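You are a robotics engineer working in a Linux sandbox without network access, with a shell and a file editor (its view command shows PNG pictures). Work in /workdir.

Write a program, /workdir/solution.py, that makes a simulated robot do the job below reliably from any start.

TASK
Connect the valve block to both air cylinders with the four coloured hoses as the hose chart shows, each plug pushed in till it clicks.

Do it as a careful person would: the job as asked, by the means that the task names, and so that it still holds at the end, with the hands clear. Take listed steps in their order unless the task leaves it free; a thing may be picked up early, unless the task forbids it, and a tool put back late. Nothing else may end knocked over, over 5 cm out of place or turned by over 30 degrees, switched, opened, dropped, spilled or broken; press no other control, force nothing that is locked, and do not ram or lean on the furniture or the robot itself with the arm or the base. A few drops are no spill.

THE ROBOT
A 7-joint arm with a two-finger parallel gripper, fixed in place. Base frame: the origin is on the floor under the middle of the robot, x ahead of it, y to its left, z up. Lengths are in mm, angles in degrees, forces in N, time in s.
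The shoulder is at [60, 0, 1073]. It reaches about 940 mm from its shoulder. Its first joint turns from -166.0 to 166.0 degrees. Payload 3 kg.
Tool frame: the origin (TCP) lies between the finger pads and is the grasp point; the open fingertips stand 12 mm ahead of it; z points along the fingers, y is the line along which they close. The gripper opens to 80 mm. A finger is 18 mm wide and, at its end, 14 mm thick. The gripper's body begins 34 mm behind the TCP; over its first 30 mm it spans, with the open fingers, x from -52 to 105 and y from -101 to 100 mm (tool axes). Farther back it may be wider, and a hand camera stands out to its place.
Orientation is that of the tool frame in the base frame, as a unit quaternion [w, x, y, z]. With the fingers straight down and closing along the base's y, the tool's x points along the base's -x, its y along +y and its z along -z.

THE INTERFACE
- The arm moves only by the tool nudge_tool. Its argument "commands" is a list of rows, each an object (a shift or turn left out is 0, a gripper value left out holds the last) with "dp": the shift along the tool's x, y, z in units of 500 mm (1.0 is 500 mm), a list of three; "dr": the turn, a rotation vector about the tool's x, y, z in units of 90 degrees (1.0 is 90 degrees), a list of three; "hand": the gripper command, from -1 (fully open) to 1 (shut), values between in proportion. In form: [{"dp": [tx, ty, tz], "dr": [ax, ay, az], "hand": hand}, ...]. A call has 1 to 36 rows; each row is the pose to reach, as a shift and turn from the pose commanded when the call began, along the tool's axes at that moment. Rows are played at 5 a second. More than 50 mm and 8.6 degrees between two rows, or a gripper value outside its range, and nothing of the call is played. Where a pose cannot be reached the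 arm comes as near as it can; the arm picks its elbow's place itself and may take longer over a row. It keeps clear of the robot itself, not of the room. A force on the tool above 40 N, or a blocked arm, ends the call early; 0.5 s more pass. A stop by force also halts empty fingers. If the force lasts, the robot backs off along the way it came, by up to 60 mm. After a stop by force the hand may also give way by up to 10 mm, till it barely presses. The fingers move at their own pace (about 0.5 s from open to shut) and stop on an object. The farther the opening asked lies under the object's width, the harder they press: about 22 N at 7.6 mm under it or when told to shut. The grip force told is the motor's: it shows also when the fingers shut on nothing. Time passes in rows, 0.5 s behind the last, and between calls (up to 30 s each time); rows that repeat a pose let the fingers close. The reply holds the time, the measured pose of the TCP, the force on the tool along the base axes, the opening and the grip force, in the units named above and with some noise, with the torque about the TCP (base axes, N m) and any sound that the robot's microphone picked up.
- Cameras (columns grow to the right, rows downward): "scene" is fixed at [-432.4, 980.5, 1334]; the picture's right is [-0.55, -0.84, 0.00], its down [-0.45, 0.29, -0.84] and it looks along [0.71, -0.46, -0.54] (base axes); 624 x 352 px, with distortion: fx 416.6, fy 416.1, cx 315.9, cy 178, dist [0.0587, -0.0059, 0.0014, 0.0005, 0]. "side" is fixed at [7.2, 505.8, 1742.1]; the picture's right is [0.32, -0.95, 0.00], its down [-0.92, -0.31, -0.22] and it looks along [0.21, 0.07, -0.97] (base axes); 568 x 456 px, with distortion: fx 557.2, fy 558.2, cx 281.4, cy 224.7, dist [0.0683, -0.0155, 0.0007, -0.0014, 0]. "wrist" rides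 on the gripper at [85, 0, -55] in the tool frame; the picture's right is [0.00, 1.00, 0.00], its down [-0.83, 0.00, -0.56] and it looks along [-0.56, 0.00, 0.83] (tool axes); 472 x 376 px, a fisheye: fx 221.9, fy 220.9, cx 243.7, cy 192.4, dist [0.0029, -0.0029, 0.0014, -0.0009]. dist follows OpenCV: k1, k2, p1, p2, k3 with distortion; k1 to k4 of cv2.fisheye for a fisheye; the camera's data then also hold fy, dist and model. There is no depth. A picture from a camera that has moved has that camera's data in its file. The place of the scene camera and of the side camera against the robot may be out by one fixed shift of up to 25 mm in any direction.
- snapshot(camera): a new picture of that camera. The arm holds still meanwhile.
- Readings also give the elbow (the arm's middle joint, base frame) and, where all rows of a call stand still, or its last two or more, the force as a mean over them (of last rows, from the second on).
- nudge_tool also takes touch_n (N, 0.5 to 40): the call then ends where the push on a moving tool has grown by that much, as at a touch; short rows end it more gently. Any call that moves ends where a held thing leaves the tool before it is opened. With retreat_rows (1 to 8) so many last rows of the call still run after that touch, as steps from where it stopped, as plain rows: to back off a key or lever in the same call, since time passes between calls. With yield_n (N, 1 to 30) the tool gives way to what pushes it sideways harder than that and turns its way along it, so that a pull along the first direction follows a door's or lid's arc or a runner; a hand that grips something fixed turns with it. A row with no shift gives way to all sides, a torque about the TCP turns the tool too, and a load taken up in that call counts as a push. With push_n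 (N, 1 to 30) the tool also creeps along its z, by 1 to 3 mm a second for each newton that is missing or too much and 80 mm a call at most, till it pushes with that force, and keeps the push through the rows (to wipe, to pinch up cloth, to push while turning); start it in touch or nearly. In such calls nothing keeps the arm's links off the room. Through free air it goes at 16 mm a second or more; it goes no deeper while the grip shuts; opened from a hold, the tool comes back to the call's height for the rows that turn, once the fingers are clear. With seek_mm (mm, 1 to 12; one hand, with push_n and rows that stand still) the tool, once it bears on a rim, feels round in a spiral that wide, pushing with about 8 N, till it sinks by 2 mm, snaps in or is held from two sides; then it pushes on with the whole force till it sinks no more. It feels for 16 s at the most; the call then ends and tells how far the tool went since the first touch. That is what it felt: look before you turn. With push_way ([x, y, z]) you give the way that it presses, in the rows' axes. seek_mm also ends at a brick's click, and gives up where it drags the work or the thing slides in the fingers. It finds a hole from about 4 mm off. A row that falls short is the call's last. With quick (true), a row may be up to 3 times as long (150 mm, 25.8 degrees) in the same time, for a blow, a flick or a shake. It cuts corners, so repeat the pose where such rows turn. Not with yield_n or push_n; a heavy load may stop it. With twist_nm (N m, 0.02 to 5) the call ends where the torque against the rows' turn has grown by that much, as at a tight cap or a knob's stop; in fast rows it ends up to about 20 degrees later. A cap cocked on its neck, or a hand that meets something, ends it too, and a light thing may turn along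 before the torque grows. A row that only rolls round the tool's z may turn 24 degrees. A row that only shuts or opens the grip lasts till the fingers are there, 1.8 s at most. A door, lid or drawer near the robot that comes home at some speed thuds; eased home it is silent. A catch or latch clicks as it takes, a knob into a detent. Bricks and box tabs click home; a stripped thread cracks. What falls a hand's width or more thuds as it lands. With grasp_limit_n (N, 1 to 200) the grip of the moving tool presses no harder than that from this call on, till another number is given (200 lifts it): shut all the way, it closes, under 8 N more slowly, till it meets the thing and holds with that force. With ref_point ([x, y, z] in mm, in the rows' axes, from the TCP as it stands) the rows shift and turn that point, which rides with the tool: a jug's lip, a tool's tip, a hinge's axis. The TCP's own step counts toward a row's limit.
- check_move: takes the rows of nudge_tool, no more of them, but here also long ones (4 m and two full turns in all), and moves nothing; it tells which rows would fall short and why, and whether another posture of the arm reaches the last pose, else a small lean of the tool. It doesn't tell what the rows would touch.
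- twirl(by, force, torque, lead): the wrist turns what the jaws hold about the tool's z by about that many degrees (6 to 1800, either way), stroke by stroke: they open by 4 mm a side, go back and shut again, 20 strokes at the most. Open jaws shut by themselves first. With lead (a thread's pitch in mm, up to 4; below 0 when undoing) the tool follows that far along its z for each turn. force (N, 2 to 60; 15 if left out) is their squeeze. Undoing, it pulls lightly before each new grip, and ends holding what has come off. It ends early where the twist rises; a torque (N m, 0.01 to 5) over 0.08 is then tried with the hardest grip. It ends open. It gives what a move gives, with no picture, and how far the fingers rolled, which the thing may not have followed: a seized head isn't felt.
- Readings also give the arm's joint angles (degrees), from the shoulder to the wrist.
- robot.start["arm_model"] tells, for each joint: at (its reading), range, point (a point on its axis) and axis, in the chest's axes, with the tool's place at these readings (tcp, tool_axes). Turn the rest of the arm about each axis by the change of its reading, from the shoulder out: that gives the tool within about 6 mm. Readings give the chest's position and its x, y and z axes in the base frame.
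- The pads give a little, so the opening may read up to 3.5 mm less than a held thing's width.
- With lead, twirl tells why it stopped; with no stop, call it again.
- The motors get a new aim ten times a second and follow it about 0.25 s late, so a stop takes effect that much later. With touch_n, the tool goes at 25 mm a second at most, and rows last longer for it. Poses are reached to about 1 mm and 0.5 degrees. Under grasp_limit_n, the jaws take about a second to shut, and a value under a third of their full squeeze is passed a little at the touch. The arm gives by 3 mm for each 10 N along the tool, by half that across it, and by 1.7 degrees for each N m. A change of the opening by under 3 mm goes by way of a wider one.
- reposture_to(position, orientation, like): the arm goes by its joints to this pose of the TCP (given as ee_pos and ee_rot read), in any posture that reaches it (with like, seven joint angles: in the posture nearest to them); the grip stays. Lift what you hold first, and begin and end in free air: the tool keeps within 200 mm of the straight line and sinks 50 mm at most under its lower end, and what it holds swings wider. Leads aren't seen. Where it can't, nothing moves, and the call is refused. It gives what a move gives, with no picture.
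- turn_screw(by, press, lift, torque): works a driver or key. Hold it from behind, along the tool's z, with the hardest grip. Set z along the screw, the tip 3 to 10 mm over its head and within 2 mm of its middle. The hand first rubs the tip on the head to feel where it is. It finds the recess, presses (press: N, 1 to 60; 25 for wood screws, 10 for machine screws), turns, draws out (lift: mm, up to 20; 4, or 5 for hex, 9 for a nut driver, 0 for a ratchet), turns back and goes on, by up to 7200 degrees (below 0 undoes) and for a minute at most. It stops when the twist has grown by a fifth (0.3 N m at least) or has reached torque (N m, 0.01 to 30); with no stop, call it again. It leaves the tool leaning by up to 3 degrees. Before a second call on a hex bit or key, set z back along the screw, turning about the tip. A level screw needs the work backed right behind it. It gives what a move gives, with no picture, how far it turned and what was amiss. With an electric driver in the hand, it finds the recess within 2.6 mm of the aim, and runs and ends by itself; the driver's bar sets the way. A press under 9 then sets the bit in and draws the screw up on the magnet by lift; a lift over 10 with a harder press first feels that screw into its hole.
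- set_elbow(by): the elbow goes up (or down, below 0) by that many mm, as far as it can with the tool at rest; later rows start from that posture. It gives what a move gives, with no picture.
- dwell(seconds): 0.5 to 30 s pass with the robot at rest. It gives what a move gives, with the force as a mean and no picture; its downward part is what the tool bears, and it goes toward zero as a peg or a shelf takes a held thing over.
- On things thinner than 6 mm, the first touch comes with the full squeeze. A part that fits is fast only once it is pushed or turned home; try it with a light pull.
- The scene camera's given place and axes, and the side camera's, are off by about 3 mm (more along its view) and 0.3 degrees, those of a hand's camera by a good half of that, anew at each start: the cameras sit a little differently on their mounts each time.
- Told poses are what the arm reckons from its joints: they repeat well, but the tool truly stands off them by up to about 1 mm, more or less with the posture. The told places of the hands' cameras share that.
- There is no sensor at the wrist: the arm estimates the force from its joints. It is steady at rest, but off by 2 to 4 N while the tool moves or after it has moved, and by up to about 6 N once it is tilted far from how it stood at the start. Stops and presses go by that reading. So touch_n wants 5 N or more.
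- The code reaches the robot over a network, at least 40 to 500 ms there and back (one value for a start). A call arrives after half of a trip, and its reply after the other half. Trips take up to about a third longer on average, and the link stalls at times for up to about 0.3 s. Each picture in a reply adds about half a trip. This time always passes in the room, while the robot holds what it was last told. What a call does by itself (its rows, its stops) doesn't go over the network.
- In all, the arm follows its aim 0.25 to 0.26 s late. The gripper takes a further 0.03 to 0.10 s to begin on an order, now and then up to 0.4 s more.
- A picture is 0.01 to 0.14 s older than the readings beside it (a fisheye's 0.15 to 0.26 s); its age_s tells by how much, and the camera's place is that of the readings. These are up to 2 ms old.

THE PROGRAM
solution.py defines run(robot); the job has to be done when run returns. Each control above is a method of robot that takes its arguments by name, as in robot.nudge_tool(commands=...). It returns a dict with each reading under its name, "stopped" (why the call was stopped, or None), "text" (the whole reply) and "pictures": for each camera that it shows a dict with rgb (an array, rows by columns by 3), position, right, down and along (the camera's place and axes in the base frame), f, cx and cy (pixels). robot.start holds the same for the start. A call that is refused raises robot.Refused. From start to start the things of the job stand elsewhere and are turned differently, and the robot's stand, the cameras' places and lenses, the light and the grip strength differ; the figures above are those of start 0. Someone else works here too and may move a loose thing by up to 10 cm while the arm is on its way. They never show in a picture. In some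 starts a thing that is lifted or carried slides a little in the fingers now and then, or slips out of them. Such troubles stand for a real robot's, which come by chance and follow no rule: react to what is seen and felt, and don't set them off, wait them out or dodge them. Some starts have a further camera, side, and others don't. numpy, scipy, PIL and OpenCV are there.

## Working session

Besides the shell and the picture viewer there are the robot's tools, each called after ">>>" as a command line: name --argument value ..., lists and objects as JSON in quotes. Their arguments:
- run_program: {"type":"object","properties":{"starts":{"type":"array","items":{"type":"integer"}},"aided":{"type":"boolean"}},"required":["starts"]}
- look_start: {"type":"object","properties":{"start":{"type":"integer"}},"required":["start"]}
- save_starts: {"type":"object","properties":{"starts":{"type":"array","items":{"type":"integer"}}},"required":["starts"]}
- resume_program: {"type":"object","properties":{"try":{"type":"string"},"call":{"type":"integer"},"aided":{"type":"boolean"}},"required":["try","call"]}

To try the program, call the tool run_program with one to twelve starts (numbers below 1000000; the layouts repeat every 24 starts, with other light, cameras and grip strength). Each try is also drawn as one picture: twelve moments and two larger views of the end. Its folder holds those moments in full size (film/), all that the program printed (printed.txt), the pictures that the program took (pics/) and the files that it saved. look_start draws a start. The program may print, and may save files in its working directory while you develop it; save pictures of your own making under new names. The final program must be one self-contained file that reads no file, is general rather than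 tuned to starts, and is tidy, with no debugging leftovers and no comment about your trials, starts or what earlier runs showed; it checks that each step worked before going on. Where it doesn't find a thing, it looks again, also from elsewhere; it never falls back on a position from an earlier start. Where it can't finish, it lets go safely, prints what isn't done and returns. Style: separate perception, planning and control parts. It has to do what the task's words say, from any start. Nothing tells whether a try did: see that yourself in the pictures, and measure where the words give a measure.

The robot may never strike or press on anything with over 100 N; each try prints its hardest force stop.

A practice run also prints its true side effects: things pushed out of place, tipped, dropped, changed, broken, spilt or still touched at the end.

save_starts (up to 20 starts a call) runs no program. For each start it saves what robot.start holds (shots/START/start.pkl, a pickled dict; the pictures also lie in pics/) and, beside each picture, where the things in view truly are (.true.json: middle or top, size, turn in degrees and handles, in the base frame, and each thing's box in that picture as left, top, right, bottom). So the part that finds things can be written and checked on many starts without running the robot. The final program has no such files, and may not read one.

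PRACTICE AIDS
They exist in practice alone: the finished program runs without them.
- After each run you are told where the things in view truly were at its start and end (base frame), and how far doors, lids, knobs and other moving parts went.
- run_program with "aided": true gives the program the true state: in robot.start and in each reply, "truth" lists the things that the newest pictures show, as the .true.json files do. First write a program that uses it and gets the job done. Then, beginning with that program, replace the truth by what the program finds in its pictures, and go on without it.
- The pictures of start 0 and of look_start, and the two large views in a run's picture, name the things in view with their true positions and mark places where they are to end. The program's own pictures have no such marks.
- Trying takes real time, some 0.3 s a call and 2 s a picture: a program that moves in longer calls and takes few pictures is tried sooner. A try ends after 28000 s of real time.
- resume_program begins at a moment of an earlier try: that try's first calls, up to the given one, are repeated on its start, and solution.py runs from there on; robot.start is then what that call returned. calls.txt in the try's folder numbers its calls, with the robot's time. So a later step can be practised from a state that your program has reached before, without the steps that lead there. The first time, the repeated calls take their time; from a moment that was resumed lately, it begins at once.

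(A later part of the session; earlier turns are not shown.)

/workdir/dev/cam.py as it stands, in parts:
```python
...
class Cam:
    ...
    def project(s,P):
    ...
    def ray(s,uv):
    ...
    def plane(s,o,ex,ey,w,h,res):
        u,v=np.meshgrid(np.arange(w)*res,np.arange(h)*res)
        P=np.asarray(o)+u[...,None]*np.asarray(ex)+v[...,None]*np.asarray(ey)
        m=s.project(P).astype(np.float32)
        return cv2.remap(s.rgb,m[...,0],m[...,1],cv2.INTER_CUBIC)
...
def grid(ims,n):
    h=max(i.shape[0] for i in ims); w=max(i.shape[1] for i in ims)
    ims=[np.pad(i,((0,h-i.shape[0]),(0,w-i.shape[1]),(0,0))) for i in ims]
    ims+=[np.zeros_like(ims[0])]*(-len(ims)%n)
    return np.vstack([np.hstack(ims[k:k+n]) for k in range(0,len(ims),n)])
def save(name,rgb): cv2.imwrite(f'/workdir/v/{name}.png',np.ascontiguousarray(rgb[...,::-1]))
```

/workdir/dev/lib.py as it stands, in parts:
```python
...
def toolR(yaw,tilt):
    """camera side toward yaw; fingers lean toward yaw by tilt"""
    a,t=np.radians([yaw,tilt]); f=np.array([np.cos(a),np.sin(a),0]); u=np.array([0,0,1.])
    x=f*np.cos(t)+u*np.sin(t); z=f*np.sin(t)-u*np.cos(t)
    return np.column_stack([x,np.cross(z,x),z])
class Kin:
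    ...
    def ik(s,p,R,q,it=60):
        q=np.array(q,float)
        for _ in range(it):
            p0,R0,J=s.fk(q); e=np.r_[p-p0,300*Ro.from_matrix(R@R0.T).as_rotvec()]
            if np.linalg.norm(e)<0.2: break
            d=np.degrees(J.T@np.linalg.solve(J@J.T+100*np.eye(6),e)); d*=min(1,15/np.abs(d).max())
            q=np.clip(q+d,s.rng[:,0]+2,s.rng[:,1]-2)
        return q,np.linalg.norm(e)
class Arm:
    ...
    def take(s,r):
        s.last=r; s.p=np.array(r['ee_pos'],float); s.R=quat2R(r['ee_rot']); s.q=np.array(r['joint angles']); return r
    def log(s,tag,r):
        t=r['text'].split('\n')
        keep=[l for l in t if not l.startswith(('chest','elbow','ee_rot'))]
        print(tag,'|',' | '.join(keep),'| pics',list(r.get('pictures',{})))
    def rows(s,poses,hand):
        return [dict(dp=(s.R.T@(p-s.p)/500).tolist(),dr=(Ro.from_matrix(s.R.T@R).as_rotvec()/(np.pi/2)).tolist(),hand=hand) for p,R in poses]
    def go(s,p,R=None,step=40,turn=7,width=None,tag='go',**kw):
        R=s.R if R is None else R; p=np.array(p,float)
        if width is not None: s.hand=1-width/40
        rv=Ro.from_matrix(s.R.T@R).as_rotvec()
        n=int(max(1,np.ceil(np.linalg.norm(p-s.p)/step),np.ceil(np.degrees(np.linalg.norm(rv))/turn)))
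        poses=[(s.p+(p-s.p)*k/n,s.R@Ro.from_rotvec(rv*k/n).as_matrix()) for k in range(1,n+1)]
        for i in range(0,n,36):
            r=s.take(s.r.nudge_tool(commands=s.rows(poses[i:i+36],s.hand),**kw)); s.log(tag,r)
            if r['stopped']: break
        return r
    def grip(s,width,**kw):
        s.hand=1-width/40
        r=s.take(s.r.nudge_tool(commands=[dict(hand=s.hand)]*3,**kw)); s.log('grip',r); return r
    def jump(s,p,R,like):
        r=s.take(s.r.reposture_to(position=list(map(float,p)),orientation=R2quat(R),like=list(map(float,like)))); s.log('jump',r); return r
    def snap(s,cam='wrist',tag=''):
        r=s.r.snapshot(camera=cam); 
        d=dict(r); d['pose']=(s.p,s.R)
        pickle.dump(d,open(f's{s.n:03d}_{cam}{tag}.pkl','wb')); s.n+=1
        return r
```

>>> run_program --starts '[0]' --aided true

```text
start 0: the program ran to its end; ended at 29 s after 23 calls; force stops 0; side effects: none; picture: runs/003_start0/film.png
truly, at the start (base frame, mm): red air hose middle [-13.0, 614.0, 743.0]; red plug middle [-8.0, 738.0, 746.0], turned -22.0 degrees; red plug middle [70.0, 706.0, 746.0], turned -22.0 degrees; green air hose middle [110.0, 623.0, 743.0]; green plug middle [190.0, 716.0, 746.0], turned -60.0 degrees; green plug middle [232.0, 644.0, 746.0], turned -59.0 degrees; blue air hose middle [89.0, 520.0, 744.0]; blue plug middle [135.0, 643.0, 746.0], turned -37.0 degrees; blue plug middle [207.0, 561.0, 746.0], turned -50.0 degrees; yellow air hose middle [246.0, 464.0, 743.0]; yellow plug middle [325.0, 559.0, 746.0], turned -60.0 degrees; yellow plug middle [367.0, 487.0, 746.0], turned -60.0 degrees
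truly, at the end (base frame, mm): red air hose middle [-13.0, 614.0, 743.0]; red plug middle [-8.0, 738.0, 746.0], turned -22.0 degrees; red plug middle [70.0, 706.0, 746.0], turned -22.0 degrees; green air hose middle [110.0, 623.0, 743.0]; green plug middle [190.0, 716.0, 746.0], turned -60.0 degrees; green plug middle [232.0, 644.0, 746.0], turned -59.0 degrees; blue air hose middle [89.0, 520.0, 744.0]; blue plug middle [135.0, 643.0, 746.0], turned -37.0 degrees; blue plug middle [207.0, 561.0, 746.0], turned -50.0 degrees; yellow air hose middle [246.0, 464.0, 743.0]; yellow plug middle [325.0, 559.0, 746.0], turned -60.0 degrees; yellow plug middle [367.0, 487.0, 746.0], turned -60.0 degrees; teal work shirt middle [572.0, 181.0, 749.0], its own corners (two of the hem, then the upper outer ends) [[507.0, 388.0, 742.0], [498.0, 376.0, 752.0], [682.0, 345.0, 745.0], [703.0, 348.0, 749.0]], the middle of its top edge [361.0, 186.0, 761.0], 31% lying open; hose chart middle [351.0, 880.0, 873.0], turned -47.0 degrees
880.1] | force: [0.6, 1.1, 0.6] | wrist_torque: [-0.23, -0.06, -0.12] | grip_width: 80.0 | grip_force: 0.0 | joint angles: [61.9, 21.2, 16.5, 126.2, -74.3, 21.6, -81.1] | joints allow a turn about the tool's z of: [290.0, -130.0] | pics []
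go | time: 14.3 | ee_pos: [45.9, 704.4, 878.5] | force: [-1.8, 0.5, 1.8] | wrist_torque: [-0.14, -0.28, -0.16] | grip_width: 80.0 | grip_force: 0.1 | joint angles: [73.1, 37.8, 23.3, 100.9, -63.4, 39.2, -85.9] | joints allow a turn about the tool's z of: [260.0, -120.0] | pics []
go | time: 16.0 | ee_pos: [80.2, 740.3, 831.2] | force: [1.5, 1.5, 2.2] | wrist_torque: [-0.25, 0.05, -0.21] | grip_width: 80.0 | grip_force: 0.1 | joint angles: [88.5, 46.3, 6.8, 94.9, -104.4, 45.0, -46.0] | joints allow a turn about the tool's z of: [170.0, -160.0] | pics []
go | time: 17.9 | ee_pos: [125.0, 781.4, 809.9] | force: [-1.2, 0.9, 3.6] | wrist_torque: [-0.19, 0.04, -0.33] | grip_width: 80.0 | grip_force: 0.0 | joint angles: [70.7, 57.5, 22.1, 77.8, -65.3, 38.6, -95.4] | joints allow a turn about the tool's z of: [270.0, -110.0] | pics []
go | time: 20.1 | ee_pos: [45.2, 704.2, 879.5] | force: [-0.5, 2.7, 1.6] | wrist_torque: [-0.43, -0.2, -0.23] | grip_width: 80.0 | grip_force: 0.0 | joint angles: [71.2, 38.1, 25.5, 101.0, -65.3, 39.7, -84.9] | joints allow a turn about the tool's z of: [260.0, -120.0] | pics []
go | time: 23.3 | ee_pos: [286.0, 464.5, 879.5] | force: [-0.8, -0.1, 0.9] | wrist_torque: [-0.09, -0.31, -0.22] | grip_width: 80.0 | grip_force: 0.1 | joint angles: [46.2, 12.9, 10.7, 138.0, -94.2, 7.9, -76.8] | joints allow a turn about the tool's z of: [190.0, -130.0] | pics []
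go | time: 25.7 | ee_pos: [321.6, 498.3, 830.2] | force: [1.0, 1.3, 2.5] | wrist_torque: [-0.51, -0.03, -0.21] | grip_width: 80.0 | grip_force: 0.1 | joint angles: [45.0, 24.8, 19.3, 134.4, -151.1, 42.5, -20.4] | joints allow a turn about the tool's z of: [190.0, -240.0] | pics []
go | time: 27.5 | ee_pos: [364.1, 542.1, 809.6] | force: [-0.3, -0.4, 1.0] | wrist_torque: [-0.12, -0.04, -0.13] | grip_width: 80.0 | grip_force: 0.1 | joint angles: [51.2, 34.7, 3.1, 115.4, -90.5, 5.8, -82.7] | joints allow a turn about the tool's z of: [200.0, -120.0] | pics []
go | time: 29.0 | ee_pos: [285.7, 463.0, 880.2] | force: [0.1, 0.7, 2.3] | wrist_torque: [-0.22, 0.08, -0.19] | grip_width: 80.0 | grip_force: 0.1 | joint angles: [52.6, 12.5, 4.2, 138.2, -93.4, 6.8, -76.9] | joints allow a turn about the tool's z of: [190.0, -130.0] | pics []
24.91572332382202
```

```bash
cd /workdir; ls runs/003_start0 runs/003_start0/pics; head -c 2500 runs/003_start0/printed.txt; cat runs/003_start0/calls.txt | head -8; cd dev; python3 - <<'E'
from cam import *
fs=sorted(glob.glob('/workdir/runs/003_start0/s0*.pkl'))
ims=[pickle.load(open(f,'rb'))['pictures']['wrist']['rgb'] for f in fs]
save('a',grid([cv2.resize(i,None,fx=2,fy=2,interpolation=cv2.INTER_CUBIC) for i in ims[:4]],2))
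E
```

```text
runs/003_start0:
calls.txt
film
film.png
pics
printed.txt
s000_wrist.pkl
s001_wrist.pkl
s002_wrist.pkl
s003_wrist.pkl
s004_wrist.pkl
s005_wrist.pkl
s006_wrist.pkl
s007_wrist.pkl
s008_wrist.pkl
s009_wrist.pkl
solution.py

runs/003_start0/pics:
000_scene.json
000_scene.png
000_side.json
000_side.png
000_wrist.json
000_wrist.png
003_wrist.json
003_wrist.png
005_wrist.json
005_wrist.png
007_wrist.json
007_wrist.png
010_wrist.json
010_wrist.png
013_wrist.json
013_wrist.png
015_wrist.json
015_wrist.png
018_wrist.json
018_wrist.png
022_wrist.json
022_wrist.png
024_wrist.json
024_wrist.png
026_wrist.json
026_wrist.png
[  77.96308487    1.51630109    3.29183609  128.85235633  -36.70084322
   29.79730894 -114.72105638] 0.007654879193144517
jump | time: 5.7 | ee_pos: [165.7, 584.0, 1040.1] | force: [-0.8, 0.9, 1.2] | wrist_torque: [-0.09, -0.2, -0.25] | grip_width: 80.0 | grip_force: 0.1 | joint angles: [58.4, 1.6, 22.9, 129.0, -37.7, 29.6, -114.1] | pics []
dict_keys(['stopped', 'text', 'taken', 'truth', 'pictures']) taken
go | time: 7.4 | ee_pos: [165.7, 583.6, 879.6] | force: [0.9, 2.4, 1.2] | wrist_torque: [-0.39, -0.02, 0.01] | grip_width: 80.0 | grip_force: 0.1 | joint angles: [62.7, 21.1, 15.7, 126.3, -72.7, 21.7, -82.4] | joints allow a turn about the tool's z of: [290.0, -120.0] | pics []
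go | time: 9.2 | ee_pos: [202.4, 617.7, 830.4] | force: [0.0, 2.1, 2.9] | wrist_torque: [-0.35, 0.04, -0.31] | grip_width: 80.0 | grip_force: 0.0 | joint angles: [72.8, 32.2, 9.3, 119.7, -126.1, 42.8, -29.9] | joints allow a turn about the tool's z of: [200.0, -270.0] | pics []
go | time: 11.2 | ee_pos: [243.7, 662.1, 810.0] | force: [0.6, 1.0, 2.5] | wrist_torque: [-0.19, -0.04, -0.02] | grip_width: 80.0 | grip_force: 0.1 | joint angles: [60.6, 41.6, 13.2, 104.4, -73.5, 21.2, -89.5] | joints allow a turn about the tool's z of: [300.0, -120.0] | pics []
go | time: 12.7 | ee_pos: [165.6, 583.8, 880.1] | force: [0.6, 1.1, 0.6] | wrist_torque: [-0.23, -0.06, -0.12] | grip_width: 80.0 | grip_force: 0.0 | joint angles: [61.9, 21.2, 16.5, 126.2, -74.3, 21.6, -81.1] | joints allow a turn about the tool's z of: [290.0, -130.0] | pics []
go | time: 14.3 | ee_pos: [45.9, 704.4, 878.5] | force: [-1.8, 0.5, 1.8] | wrist_torque: [-0.14, -0.28, -0.16] | grip_width: 80.0 | grip_force: 0.1 | joint angles: [73.1, 37.8, 23.3, 100.9, -63.4, 39.2, -85.9] | joints allow a turn about the tool's z of: [260.0, -120.0] | pics []
go | time: 16.0 | ee_pos: [80.2, 740.3, 831.2] | force: [1.5, 1.5, 2.2] | wrist_torque: [-0.25, 0.05, -0.21] | grip_width: 80.0 | grip_force: 0.1 | joint angles: [88.5, 46.3, 6.8, 94.9, -104.4, 45.0, -46.0] | joints allow a turn about the tool's z of: [170.0, -160.0] | pics []
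go | time: 17.9 | ee_pos: [125.0, 781.4, 809.9] | force: [-1.2, 0.9, 3.6] | wrist_torque: [-0.19, 0.04, -0.33] | grip_width: 80.0 | grip_force: 0.0 | joint angles: [70.7, 57.5, 22.1, 77.8, -65.3, 38.6, -95.4] | joints allow a turn about the tool's z of: [270.0, -110.0] | pics []
go | time: 20.1 | ee_pos: [45.2, 704.2, 879.5] | force: [-0.5, 2.7, 1.6] | wrist_torque: [-0.43, -0.2, -0.23] | grip_width: 80.0 |1 5.7 s reposture_to
2 5.8 s snapshot
3 7.4 s nudge_tool
4 7.5 s snapshot
5 9.2 s nudge_tool
6 9.2 s snapshot
7 11.2 s nudge_tool
8 11.3 s snapshot
```

View /workdir/v/a.png

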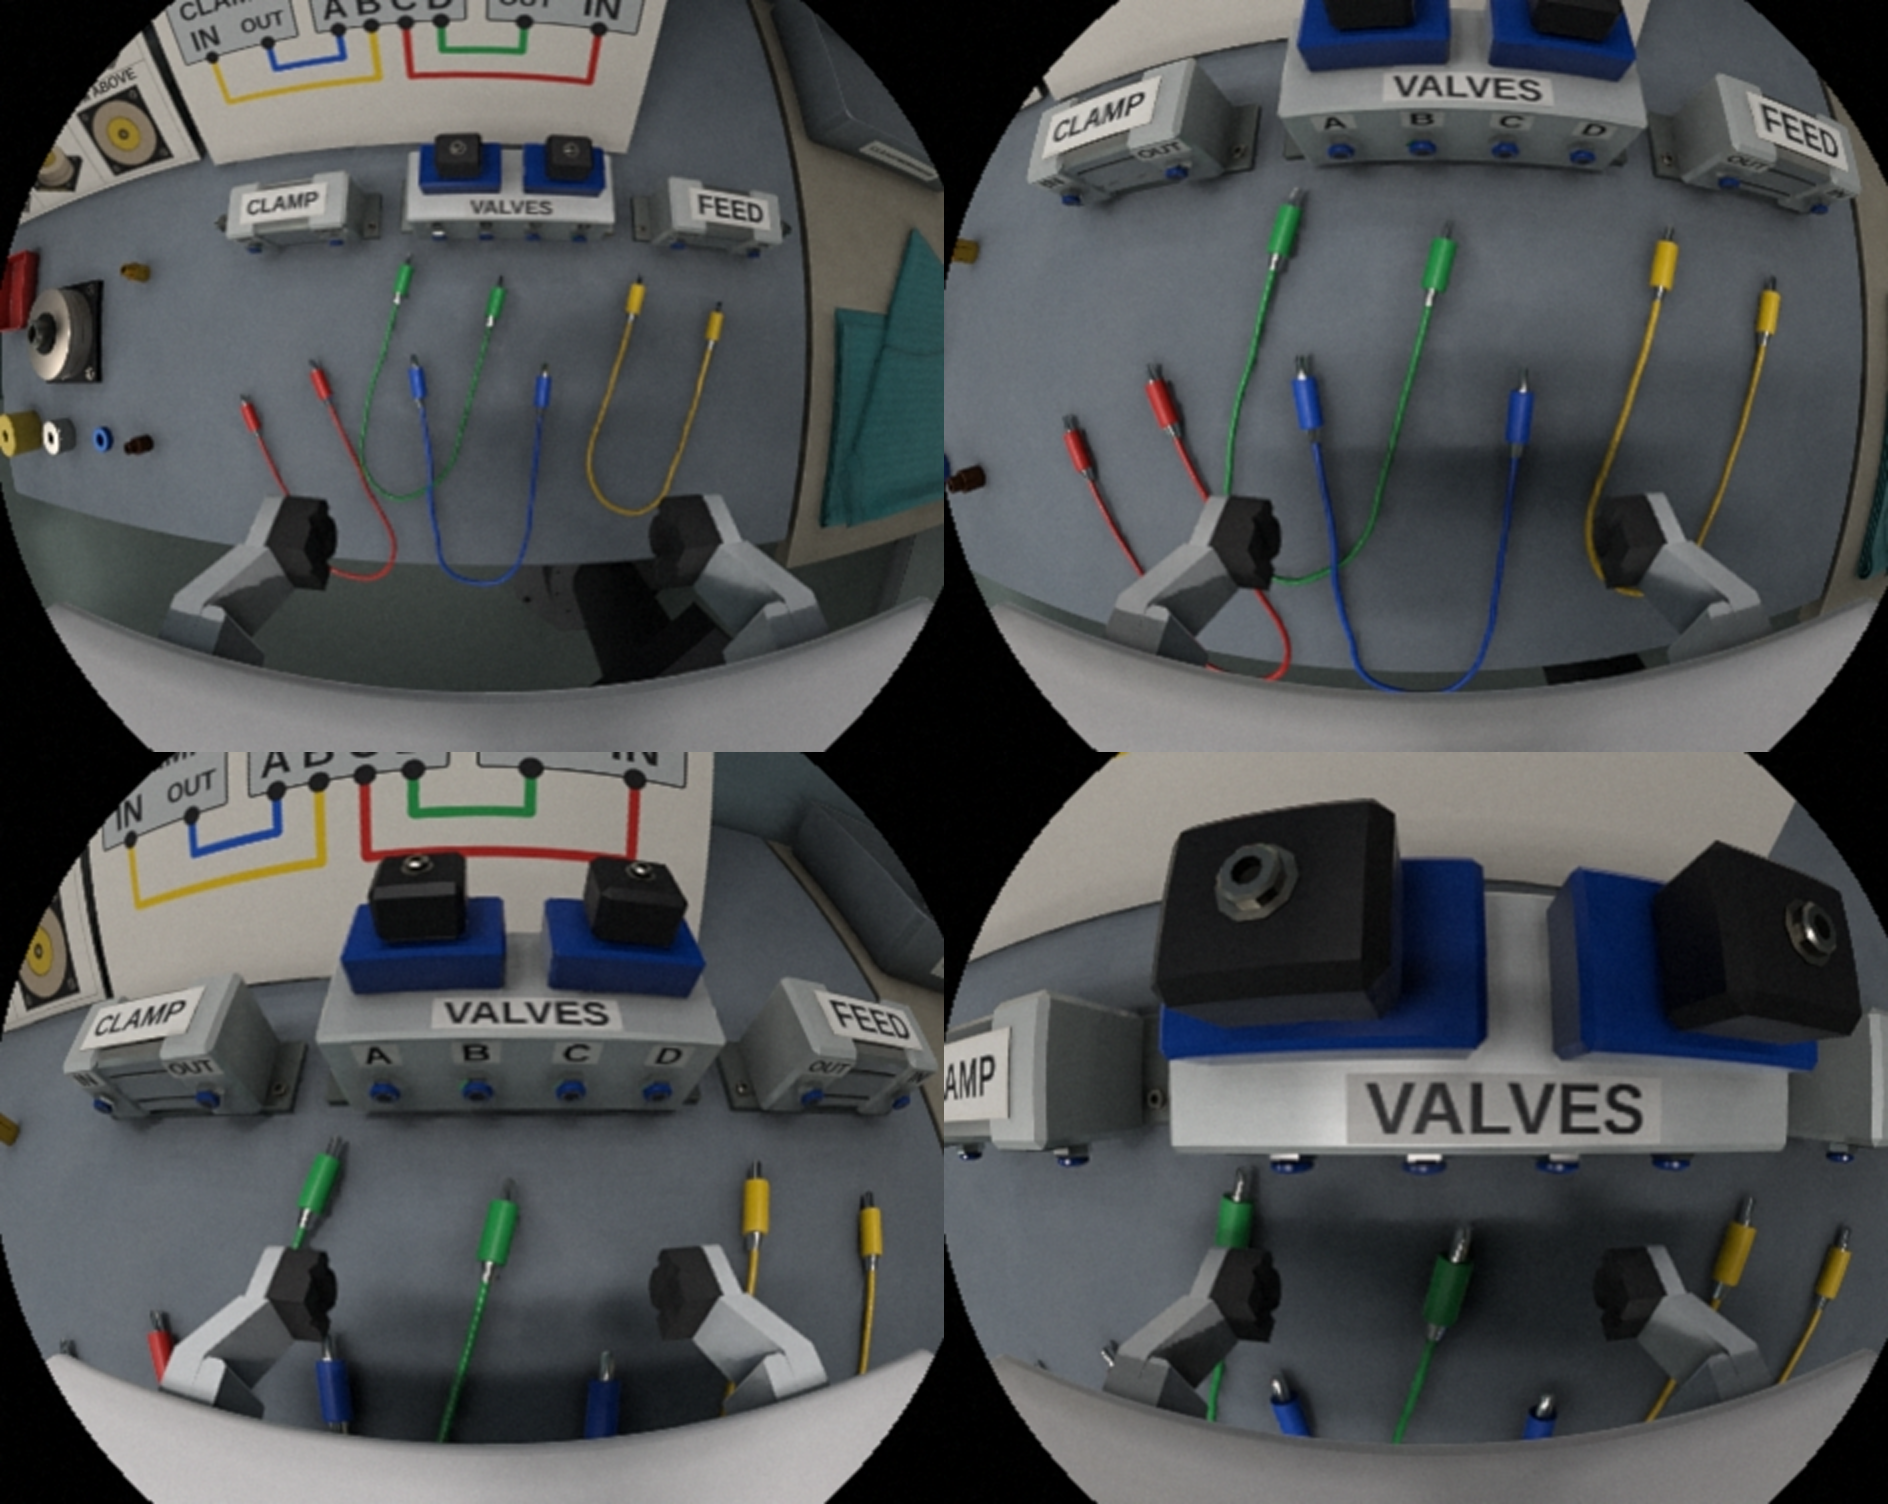

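```bash
cd /workdir/dev; cat > tri.py <<'E'
from cam import *
def tri(obs):
    A=np.zeros((3,3));b=np.zeros(3)
    for c,uv in obs:
        d=c.ray(np.array(uv,float)); M=np.eye(3)-np.outer(d,d); A+=M; b+=M@c.pos
    P=np.linalg.solve(A,b); return P,[np.round(c.project(P)-uv,1) for c,uv in obs]
def load(run,cam='wrist'):
    return [Cam(pickle.load(open(f,'rb'))['pictures'][cam]) for f in sorted(glob.glob(f'/workdir/runs/{run}/s[0-9]*_{cam}*.pkl'))]
E
python3 - <<'E'
from tri import *
C=load('003_start0')
c=np.array([272,690,740.]); f=np.array([.7071,.7071,0]); l=np.array([-.7071,.7071,0]); u=np.array([0,0,1.])
B=np.array([f,l,u])
def t(name,*o):
    obs=[(C[k],((np.array(uv)-[944*(k%2),752*(k//2)])+.5)/2-.5) for k,uv in o]
    P,r=tri(obs); print(name,(B@(P-c)).round(1),r)
t('nutL',(0,(458,148)),(2,(416,863)),(3,(1250,868)))
t('nutR',(0,(571,151)),(2,(642,870)),(3,(1818,932)))
t('A',(1,(1341,151)),(2,(384,1094)),(3,(1292,1168)))
t('B',(1,(1422,149)),(2,(477,1093)),(3,(1423,1168)))
t('C',(1,(1505,151)),(2,(571,1093)),(3,(1557,1167)))
t('D',(1,(1582,158)),(2,(657,1093)),(3,(1671,1165)))
t('cOUT',(1,(1177,173)),(2,(208,1100)),(3,(1073,1161)))
t('fOUT',(1,(1728,184)),(2,(813,1097)),(3,(1840,1157)))
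t('topFL',(1,(1280,111)),(2,(319,1040)),(3,(1172,1149)))
t('topFR',(1,(1645,121)),(2,(724,1043)),(3,(1786,1149)))
t('coil L front right top',(2,(462,893)),(3,(1388,955)))
t('coil L back right top',(2,(462,854)),(3,(1380,803)))
t('blue L front right top',(2,(505,950)),(3,(1487,1035)))
ims=[cv2.resize(C[k].rgb,None,fx=2,fy=2,interpolation=cv2.INTER_CUBIC) for k in (5,8)]
ims+=[cv2.resize(C[2].rgb[130:190,160:360],None,fx=4.7,fy=4.7,interpolation=cv2.INTER_CUBIC), cv2.resize(C[3].rgb[225:310,110:270],None,fx=5.8,fy=5.8,interpolation=cv2.INTER_CUBIC)]
save('a',grid(ims,2)[:1260])
E
```

```text
nutL [ 34.5  21.7 115.6] [array([-0., -0.]), array([0.4, 0.1]), array([-1. , -0.1])]
nutR [ 32.6 -54.1 116.8] [array([0.7, 0.4]), array([-1.6, -0.2]), array([ 0.5, -0.7])]
A [-11.1  40.5  39.7] [array([0.7, 1.4]), array([ 0.1, -1.3]), array([-1.3, -0.4])]
B [-11.    3.   39.1] [array([1. , 1.1]), array([-0.7, -1.2]), array([-0.6, -0.3])]
C [-11.  -34.9  39.2] [array([0.8, 1.2]), array([-1. , -1.2]), array([ 0. , -0.2])]
D [-11.1 -72.2  39.7] [array([0.9, 0.9]), array([-1.1, -0.8]), array([ 0.1, -0.1])]
cOUT [-10.8 128.4  38.9] [array([0.6, 1.2]), array([ 0.1, -0.8]), array([-0.9, -0.5])]
fOUT [ -10.7 -159.9   39.3] [array([1.1, 0.6]), array([-1.7, -0.3]), array([0.5, 0.2])]
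topFL [-2.9 61.9 67.6] [array([0.9, 1.9]), array([-0.5, -1.9]), array([-0.7, -0.8])]
topFR [ -3.5 -93.3  68.6] [array([1.2, 2.5]), array([-1.5, -2.5]), array([-0.1, -0.3])]
coil L front right top [ 24.4   5.9 108.4] [array([0.4, 0. ]), array([-1.2, -0. ])]
coil L back right top [ 43.8   6.7 113.7] [array([-0., -0.]), array([0., 0.])]
blue L front right top [17.8 -8.4 88.1] [array([ 0.2, -0. ]), array([-0.5,  0. ])]
```

View /workdir/v/a.png

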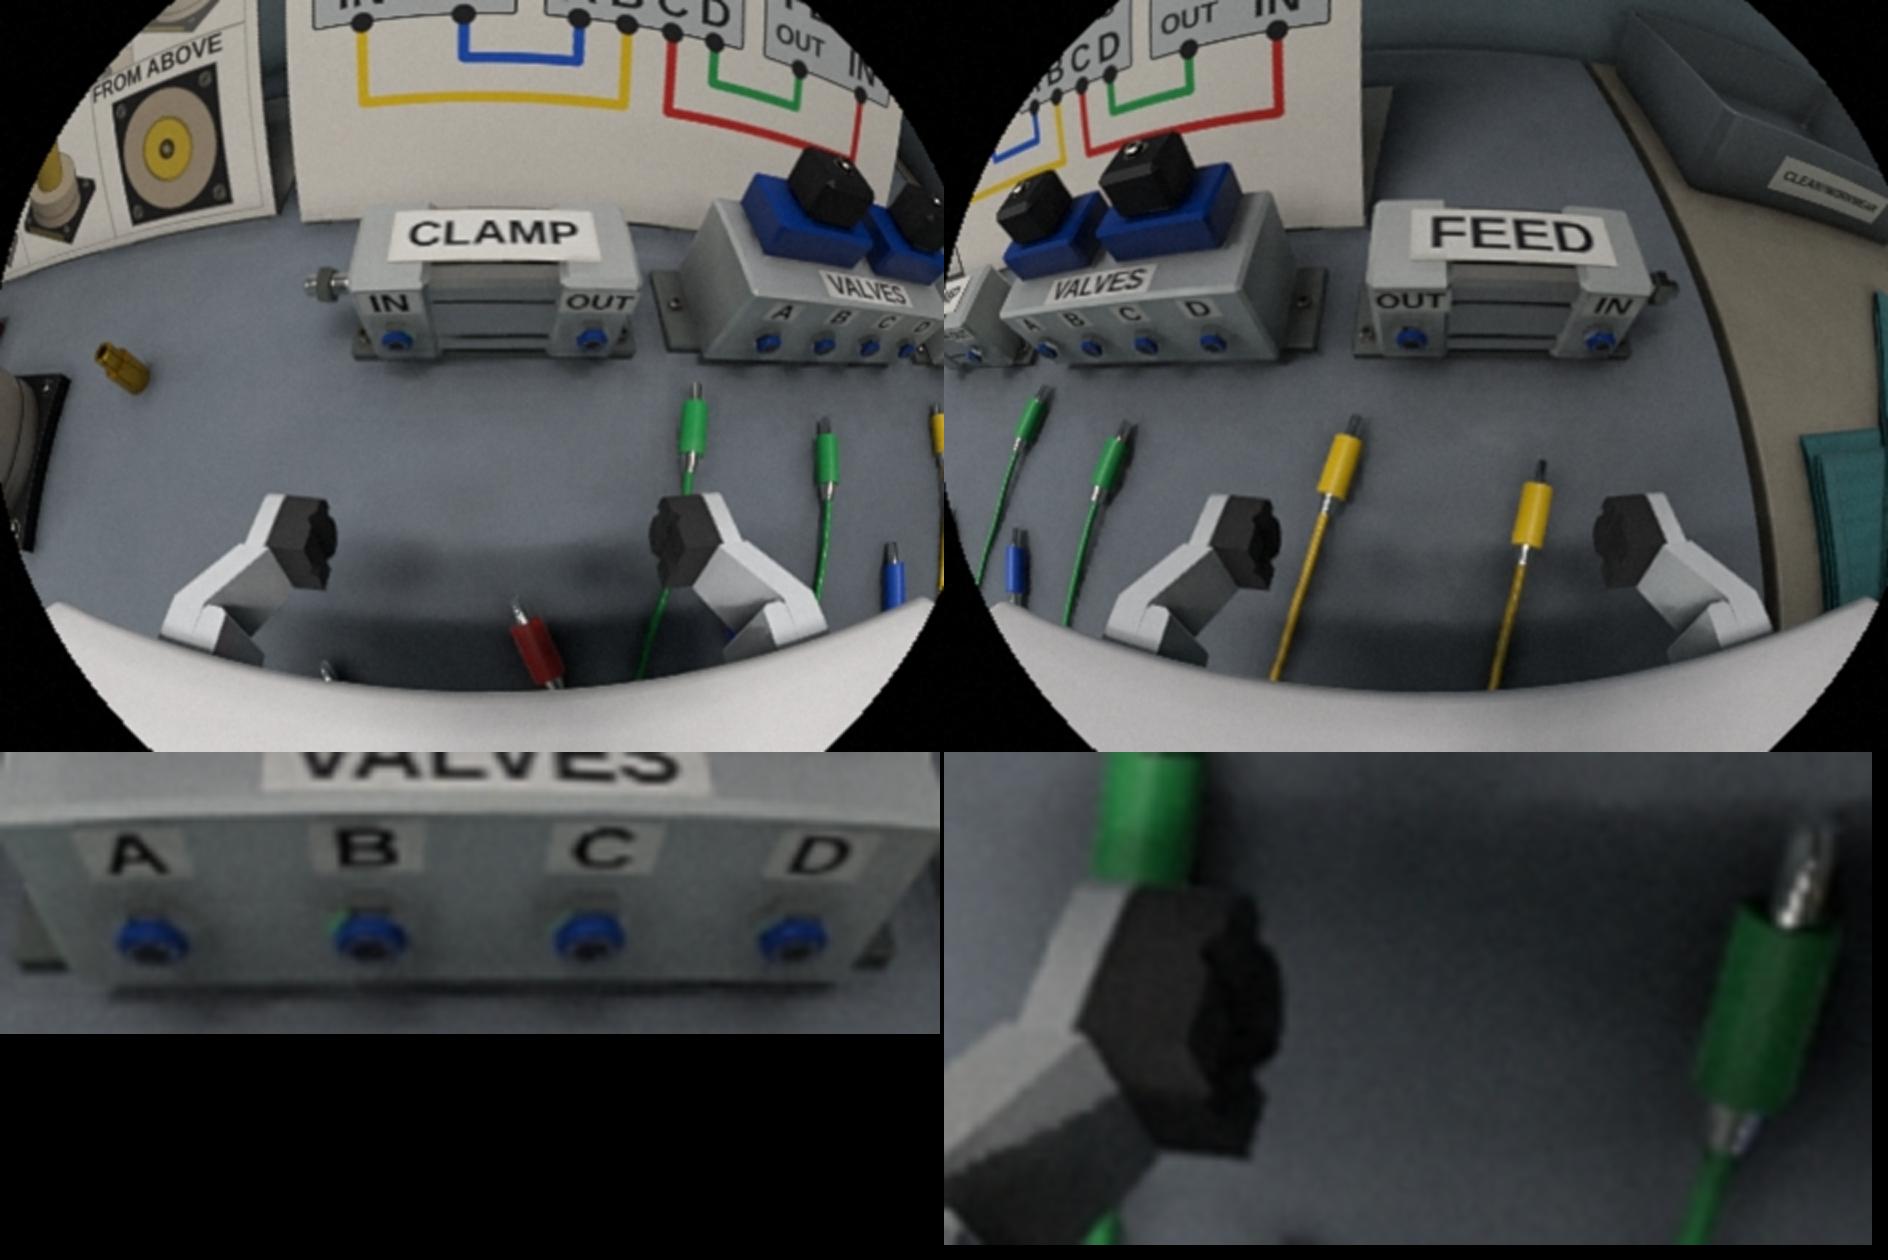

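```bash
cd /workdir/dev; python3 - <<'E'
from tri import *
C=load('003_start0')
c=np.array([272,690,740.]); f=np.array([.7071,.7071,0]); l=np.array([-.7071,.7071,0]); u=np.array([0,0,1.])
ims=[]
for k,p,yaw in [(3,(232,644),31),(2,(232,644),31),(8,(325,559),30),(9,(325,559),30)]:
    d=np.array([np.cos(np.radians(yaw)),np.sin(np.radians(yaw)),0]); n=np.cross(u,d)
    im=C[k].plane(np.r_[p,746.5]-40*d+15*n,d,-n,800,300,0.1)
    for x in range(0,800,50): cv2.line(im,(x,0),(x,12),(255,255,0)); cv2.putText(im,str(x//10-40),(x-8,24),0,.4,(255,255,0))
    cv2.line(im,(0,150),(800,150),(255,255,0)); ims.append(im)
a=grid(ims,2)
b=[]
for k in (4,5,1,2,7,8):
    im=C[k].plane(c-12*f+250*l+55*u,-l,-u,1600,100,1/3)
    for x in range(0,1600,60): cv2.line(im,(x,0),(x,12),(255,255,0)); cv2.putText(im,str(250-x//3),(x-8,24),0,.4,(255,255,0))
    im[45,::4]=255
    b.append(im)
save('a',np.vstack([a]+b))
E
```

```text
(no output)
```

View /workdir/v/a.png

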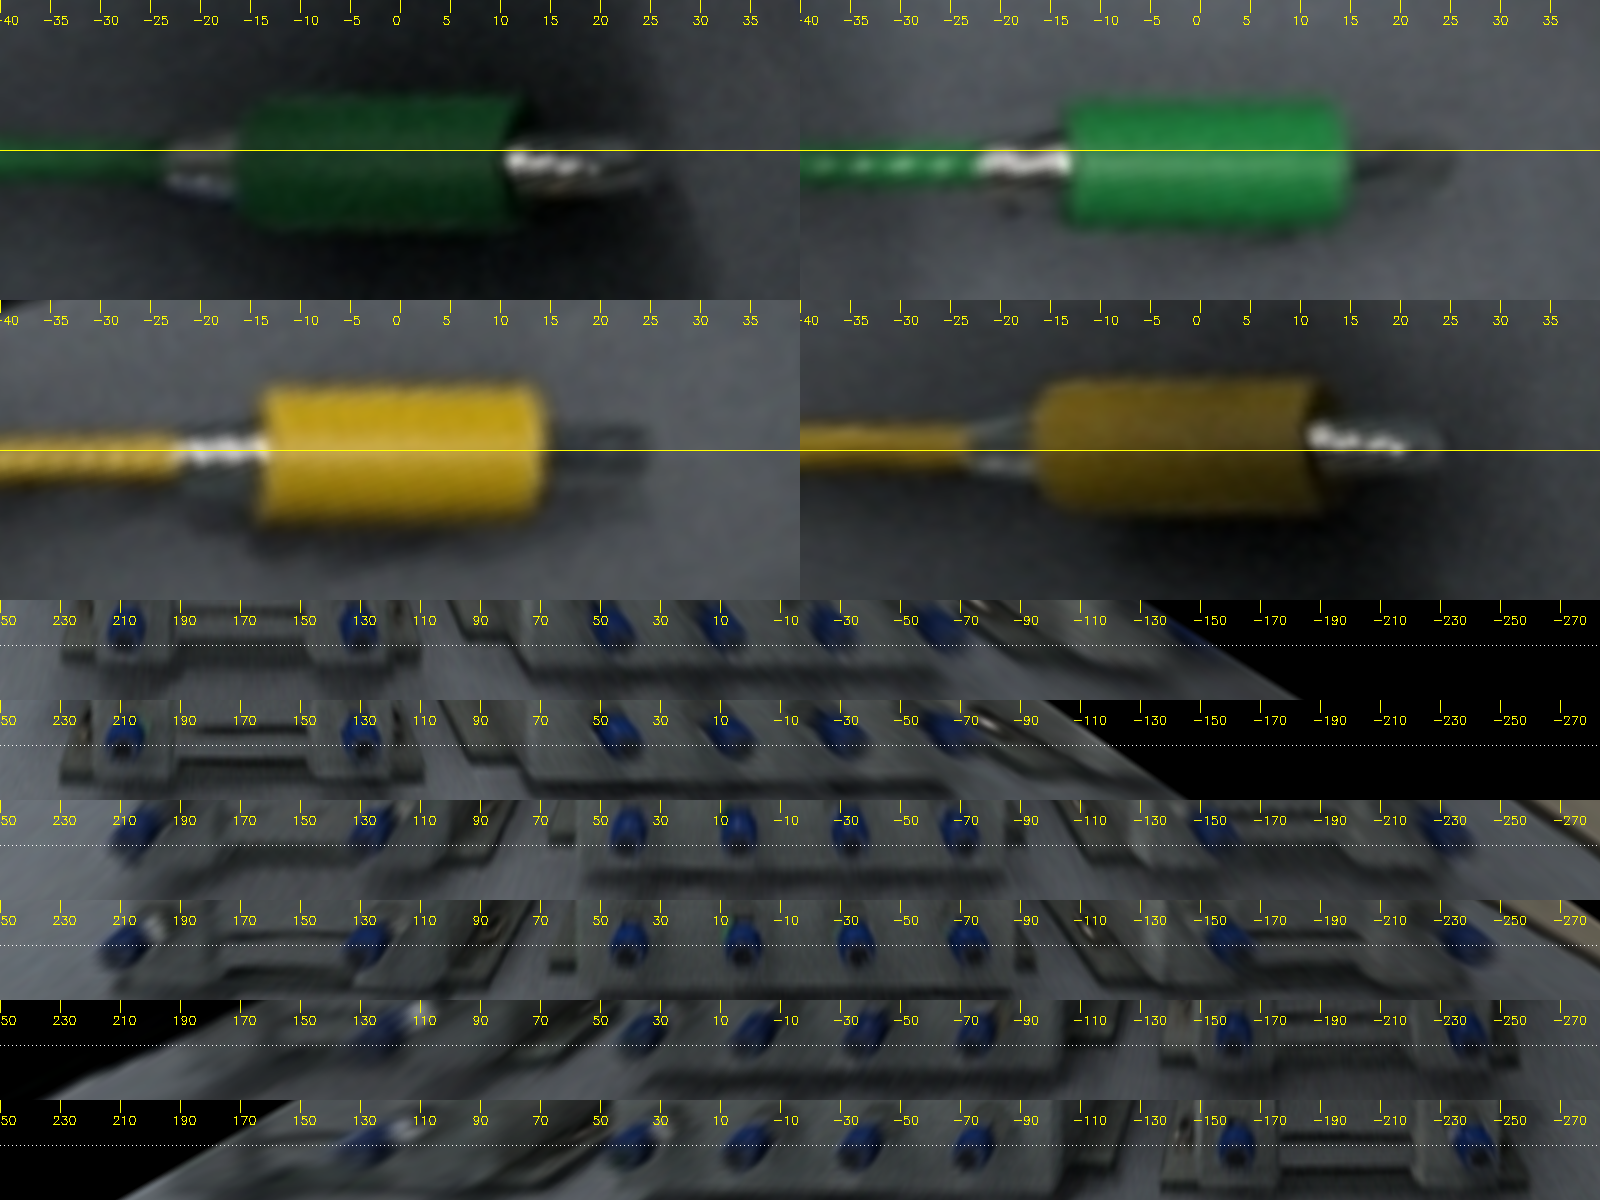

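```bash
cd /workdir; python3 - <<'E'
s=open('dev/lib.py').read()
s=s.replace("tag='go',**kw):","tag='go',hold=2,**kw):").replace("        for i in range(0,n,36):","        poses+=poses[-1:]*hold\n        for i in range(0,len(poses),36):")
s=s.replace("('chest','elbow','ee_rot')","('chest','elbow','ee_rot','joints allow')").replace(",'| pics',list(r.get('pictures',{})))",")")
open('dev/lib.py','w').write(s)
E
cat > solution.py <<'E'
import sys; sys.path.insert(0,'/workdir/dev')
from lib import *
u=np.array([0,0,1.])
def vec(a): return np.array([np.cos(np.radians(a)),np.sin(np.radians(a)),0])
def plugs(r,col): return [t for t in r['truth'] if t['name']==col+' plug']
def run(robot):
    a=Arm(robot); t0=time.time(); T=25
    c=np.array([272,690,740.]); f=vec(45); l=vec(135)
    R=toolR(45,T); p=c-150*f+200*u
    q,e=a.kin.ik(p,R,[70,10,0,100,0,60,-160])
    a.jump(p,R,q); a.snap()
    a.go(c-100*f+90*u,toolR(45,60)); a.snap()
    a.go(c-150*f+140*u,toolR(45,30)); a.snap()
    a.go(c-40*f+70*u,toolR(45,30)); a.snap()
    P=np.array([207,561,746.5]); d=vec(40); R=toolR(40,T)
    g=P-4.5*d+8.7*u
    a.go(g+40*u,R,width=26); a.snap()
    a.go(g+3*u); a.snap()
    a.go(g-6*u,step=1,touch_n=6,hold=0,tag='touch')
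    a.log('dwell',a.take(robot.dwell(seconds=1)))
    a.go(g); a.snap()
    a.grip(0); r=a.snap(); print(plugs(r,'blue'))
    a.go(g+40*u,step=15); r=a.snap(); print(plugs(r,'blue'))
    port=c-12*f+40.7*l+40*u
    R=toolR(45,T); off=-27.5*f+8.7*u
    a.go(port+off-15*f,R,step=20); r=a.snap(); print(plugs(r,'blue')); a.snap('side'); a.snap('scene')
    a.go(port+off-3*f,R,step=20); r=a.snap(); print(plugs(r,'blue'))
    a.go(port+off+14*f,step=1.5,touch_n=20,hold=0,tag='push'); r=a.snap(); print(plugs(r,'blue'))
    a.log('dwell',a.take(robot.dwell(seconds=1)))
    print(time.time()-t0)
E
```

```text
(no output)
```

>>> run_program --starts '[0]' --aided true

```text
start 0: the program ran to its end; ended at 31 s after 29 calls; force stops 0; side effects: ah blue hose b is still touched; picture: runs/004_start0/film.png
truly, at the start (base frame, mm): red air hose middle [-13.0, 614.0, 743.0]; red plug middle [-8.0, 738.0, 746.0], turned -22.0 degrees; red plug middle [70.0, 706.0, 746.0], turned -22.0 degrees; green air hose middle [110.0, 623.0, 743.0]; green plug middle [190.0, 716.0, 746.0], turned -60.0 degrees; green plug middle [232.0, 644.0, 746.0], turned -59.0 degrees; blue air hose middle [89.0, 520.0, 744.0]; blue plug middle [135.0, 643.0, 746.0], turned -37.0 degrees; blue plug middle [207.0, 561.0, 746.0], turned -50.0 degrees; yellow air hose middle [246.0, 464.0, 743.0]; yellow plug middle [325.0, 559.0, 746.0], turned -60.0 degrees; yellow plug middle [367.0, 487.0, 746.0], turned -60.0 degrees
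truly, at the end (base frame, mm): red air hose middle [-13.0, 614.0, 743.0]; red plug middle [-8.0, 738.0, 746.0], turned -22.0 degrees; red plug middle [70.0, 706.0, 746.0], turned -22.0 degrees; green air hose middle [110.0, 623.0, 743.0]; green plug middle [190.0, 716.0, 747.0], turned -60.0 degrees; green plug middle [232.0, 644.0, 746.0], turned -59.0 degrees; blue air hose middle [130.0, 579.0, 752.0]; blue plug middle [126.0, 665.0, 747.0], turned -35.0 degrees; blue plug middle [218.0, 693.0, 780.0], turned -45.0 degrees; yellow air hose middle [246.0, 464.0, 743.0]; yellow plug middle [325.0, 559.0, 746.0], turned -60.0 degrees; yellow plug middle [367.0, 487.0, 746.0], turned -60.0 degrees; hose chart middle [351.0, 880.0, 873.0], turned -47.0 degrees; new collet middle [-7.0, 955.0, 759.0], turned -45.0 degrees; worn collet middle [-142.0, 820.0, 759.0], turned -45.0 degrees
0]}]
go | time: 23.0 | ee_pos: [203.9, 557.6, 795.6] | force: [-0.4, -0.4, 0.4] | mean force: [-0.76, 0.32, 0.61] | wrist_torque: [-0.01, -0.27, -0.08] | grip_width: 12.1 | grip_force: 21.8 | joint angles: [85.8, 31.1, -14.0, 125.6, -63.4, 7.9, -83.2]
[{'name': 'blue plug', 'centre': [135.0, 643.0, 747.0], 'size': [13.0, 13.0, 46.0], 'yaw': -36.0, 'tilt': 90, 'foot_top_z': [740.0, 753.0]}, {'name': 'blue plug', 'centre': [207.0, 560.0, 787.0], 'size': [13.0, 13.0, 46.0], 'yaw': -49.0, 'tilt': 90, 'foot_top_z': [780.0, 795.0]}]
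go | time: 25.5 | ee_pos: [204.7, 680.4, 788.9] | force: [-0.9, 1.5, 1.4] | mean force: [-0.85, 0.94, 0.76] | wrist_torque: [-0.28, -0.18, -0.21] | grip_width: 12.1 | grip_force: 21.9 | joint angles: [75.7, 44.1, 0.9, 102.4, -49.6, 17.6, -103.0]
[{'name': 'blue plug', 'centre': [126.0, 665.0, 747.0], 'size': [13.0, 13.0, 46.0], 'yaw': -35.0, 'tilt': 90, 'foot_top_z': [740.0, 753.0]}, {'name': 'blue plug', 'centre': [207.0, 683.0, 781.0], 'size': [13.0, 13.0, 46.0], 'yaw': -44.0, 'tilt': 91, 'foot_top_z': [773.0, 788.0]}]
go | time: 27.0 | ee_pos: [213.6, 688.2, 788.4] | force: [-0.5, 1.1, 1.0] | mean force: [-0.57, 0.83, 1.61] | wrist_torque: [-0.19, 0.13, -0.18] | grip_width: 12.1 | grip_force: 22.2 | joint angles: [74.5, 45.4, 1.8, 100.2, -48.7, 18.4, -104.9]
[{'name': 'blue plug', 'centre': [126.0, 665.0, 747.0], 'size': [13.0, 13.0, 46.0], 'yaw': -35.0, 'tilt': 90, 'foot_top_z': [740.0, 753.0]}, {'name': 'blue plug', 'centre': [216.0, 691.0, 780.0], 'size': [13.0, 13.0, 46.0], 'yaw': -44.0, 'tilt': 91, 'foot_top_z': [773.0, 788.0]}]
push | time: 29.5 | ee_pos: [214.6, 691.2, 788.5] | force: [-2.8, -0.6, 2.5] | wrist_torque: [-0.3, -0.16, -0.19] | grip_width: 12.1 | grip_force: 22.1 | joint angles: [73.9, 45.9, 2.7, 99.3, -48.0, 19.2, -105.9] | stopped in row 9: the force on the tool changed by as much as was asked; the commanded pose now lies on the row's line, as far along as the tool got
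[{'name': 'blue plug', 'centre': [126.0, 665.0, 747.0], 'size': [13.0, 13.0, 46.0], 'yaw': -35.0, 'tilt': 90, 'foot_top_z': [740.0, 753.0]}, {'name': 'blue plug', 'centre': [217.0, 694.0, 780.0], 'size': [13.0, 13.0, 46.0], 'yaw': -45.0, 'tilt': 91, 'foot_top_z': [773.0, 788.0]}]
dwell | time: 31.2 | ee_pos: [215.3, 690.8, 788.4] | force: [-2.8, -0.9, 2.4] | mean force: [-2.53, -0.67, 2.56] | wrist_torque: [-0.29, -0.21, -0.05] | grip_width: 12.1 | grip_force: 22.2 | joint angles: [73.8, 45.8, 2.7, 99.4, -48.1, 19.2, -106.0]
39.744712352752686
```

```bash
cd /workdir; grep -E "^(touch|dwell|grip)" runs/004_start0/printed.txt | cut -c1-330; cd dev; python3 - <<'E'
from tri import *
C=load('004_start0'); print(len(C))
ims=[cv2.resize(C[k].rgb[130:350,150:330],None,fx=3,fy=3,interpolation=cv2.INTER_CUBIC) for k in (6,7,8,9,10,11)]
s=load('004_start0','side')[0].rgb; s2=load('004_start0','scene')[0].rgb
save('a',grid(ims,3)); save('b',grid([s,s2],2))
E
```

```text
touch | time: 17.0 | ee_pos: [203.3, 558.5, 755.1] | force: [0.3, -0.4, 2.9] | wrist_torque: [-0.18, -0.22, -0.26] | grip_width: 25.7 | grip_force: 0.1 | joint angles: [90.0, 38.3, -18.8, 121.8, -67.8, 3.6, -75.9] | stopped in row 7: the force on the tool changed by as much as was asked; the commanded pose now lies on the row's 
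dwell | time: 18.6 | ee_pos: [203.4, 558.6, 755.1] | force: [0.1, -0.9, 2.2] | mean force: [0.13, -0.83, 2.34] | wrist_torque: [-0.14, -0.18, -0.26] | grip_width: 25.7 | grip_force: 0.1 | joint angles: [90.0, 38.3, -18.8, 121.8, -67.8, 3.7, -75.9]
grip | time: 21.3 | ee_pos: [203.4, 558.6, 755.1] | force: [-0.6, -0.3, 1.5] | mean force: [-0.68, -0.25, 1.76] | wrist_torque: [-0.18, -0.27, -0.26] | grip_width: 12.1 | grip_force: 21.8 | joint angles: [90.0, 38.3, -18.8, 121.8, -67.8, 3.6, -75.9]
dwell | time: 31.2 | ee_pos: [215.3, 690.8, 788.4] | force: [-2.8, -0.9, 2.4] | mean force: [-2.53, -0.67, 2.56] | wrist_torque: [-0.29, -0.21, -0.05] | grip_width: 12.1 | grip_force: 22.2 | joint angles: [73.8, 45.8, 2.7, 99.4, -48.1, 19.2, -106.0]
12
```

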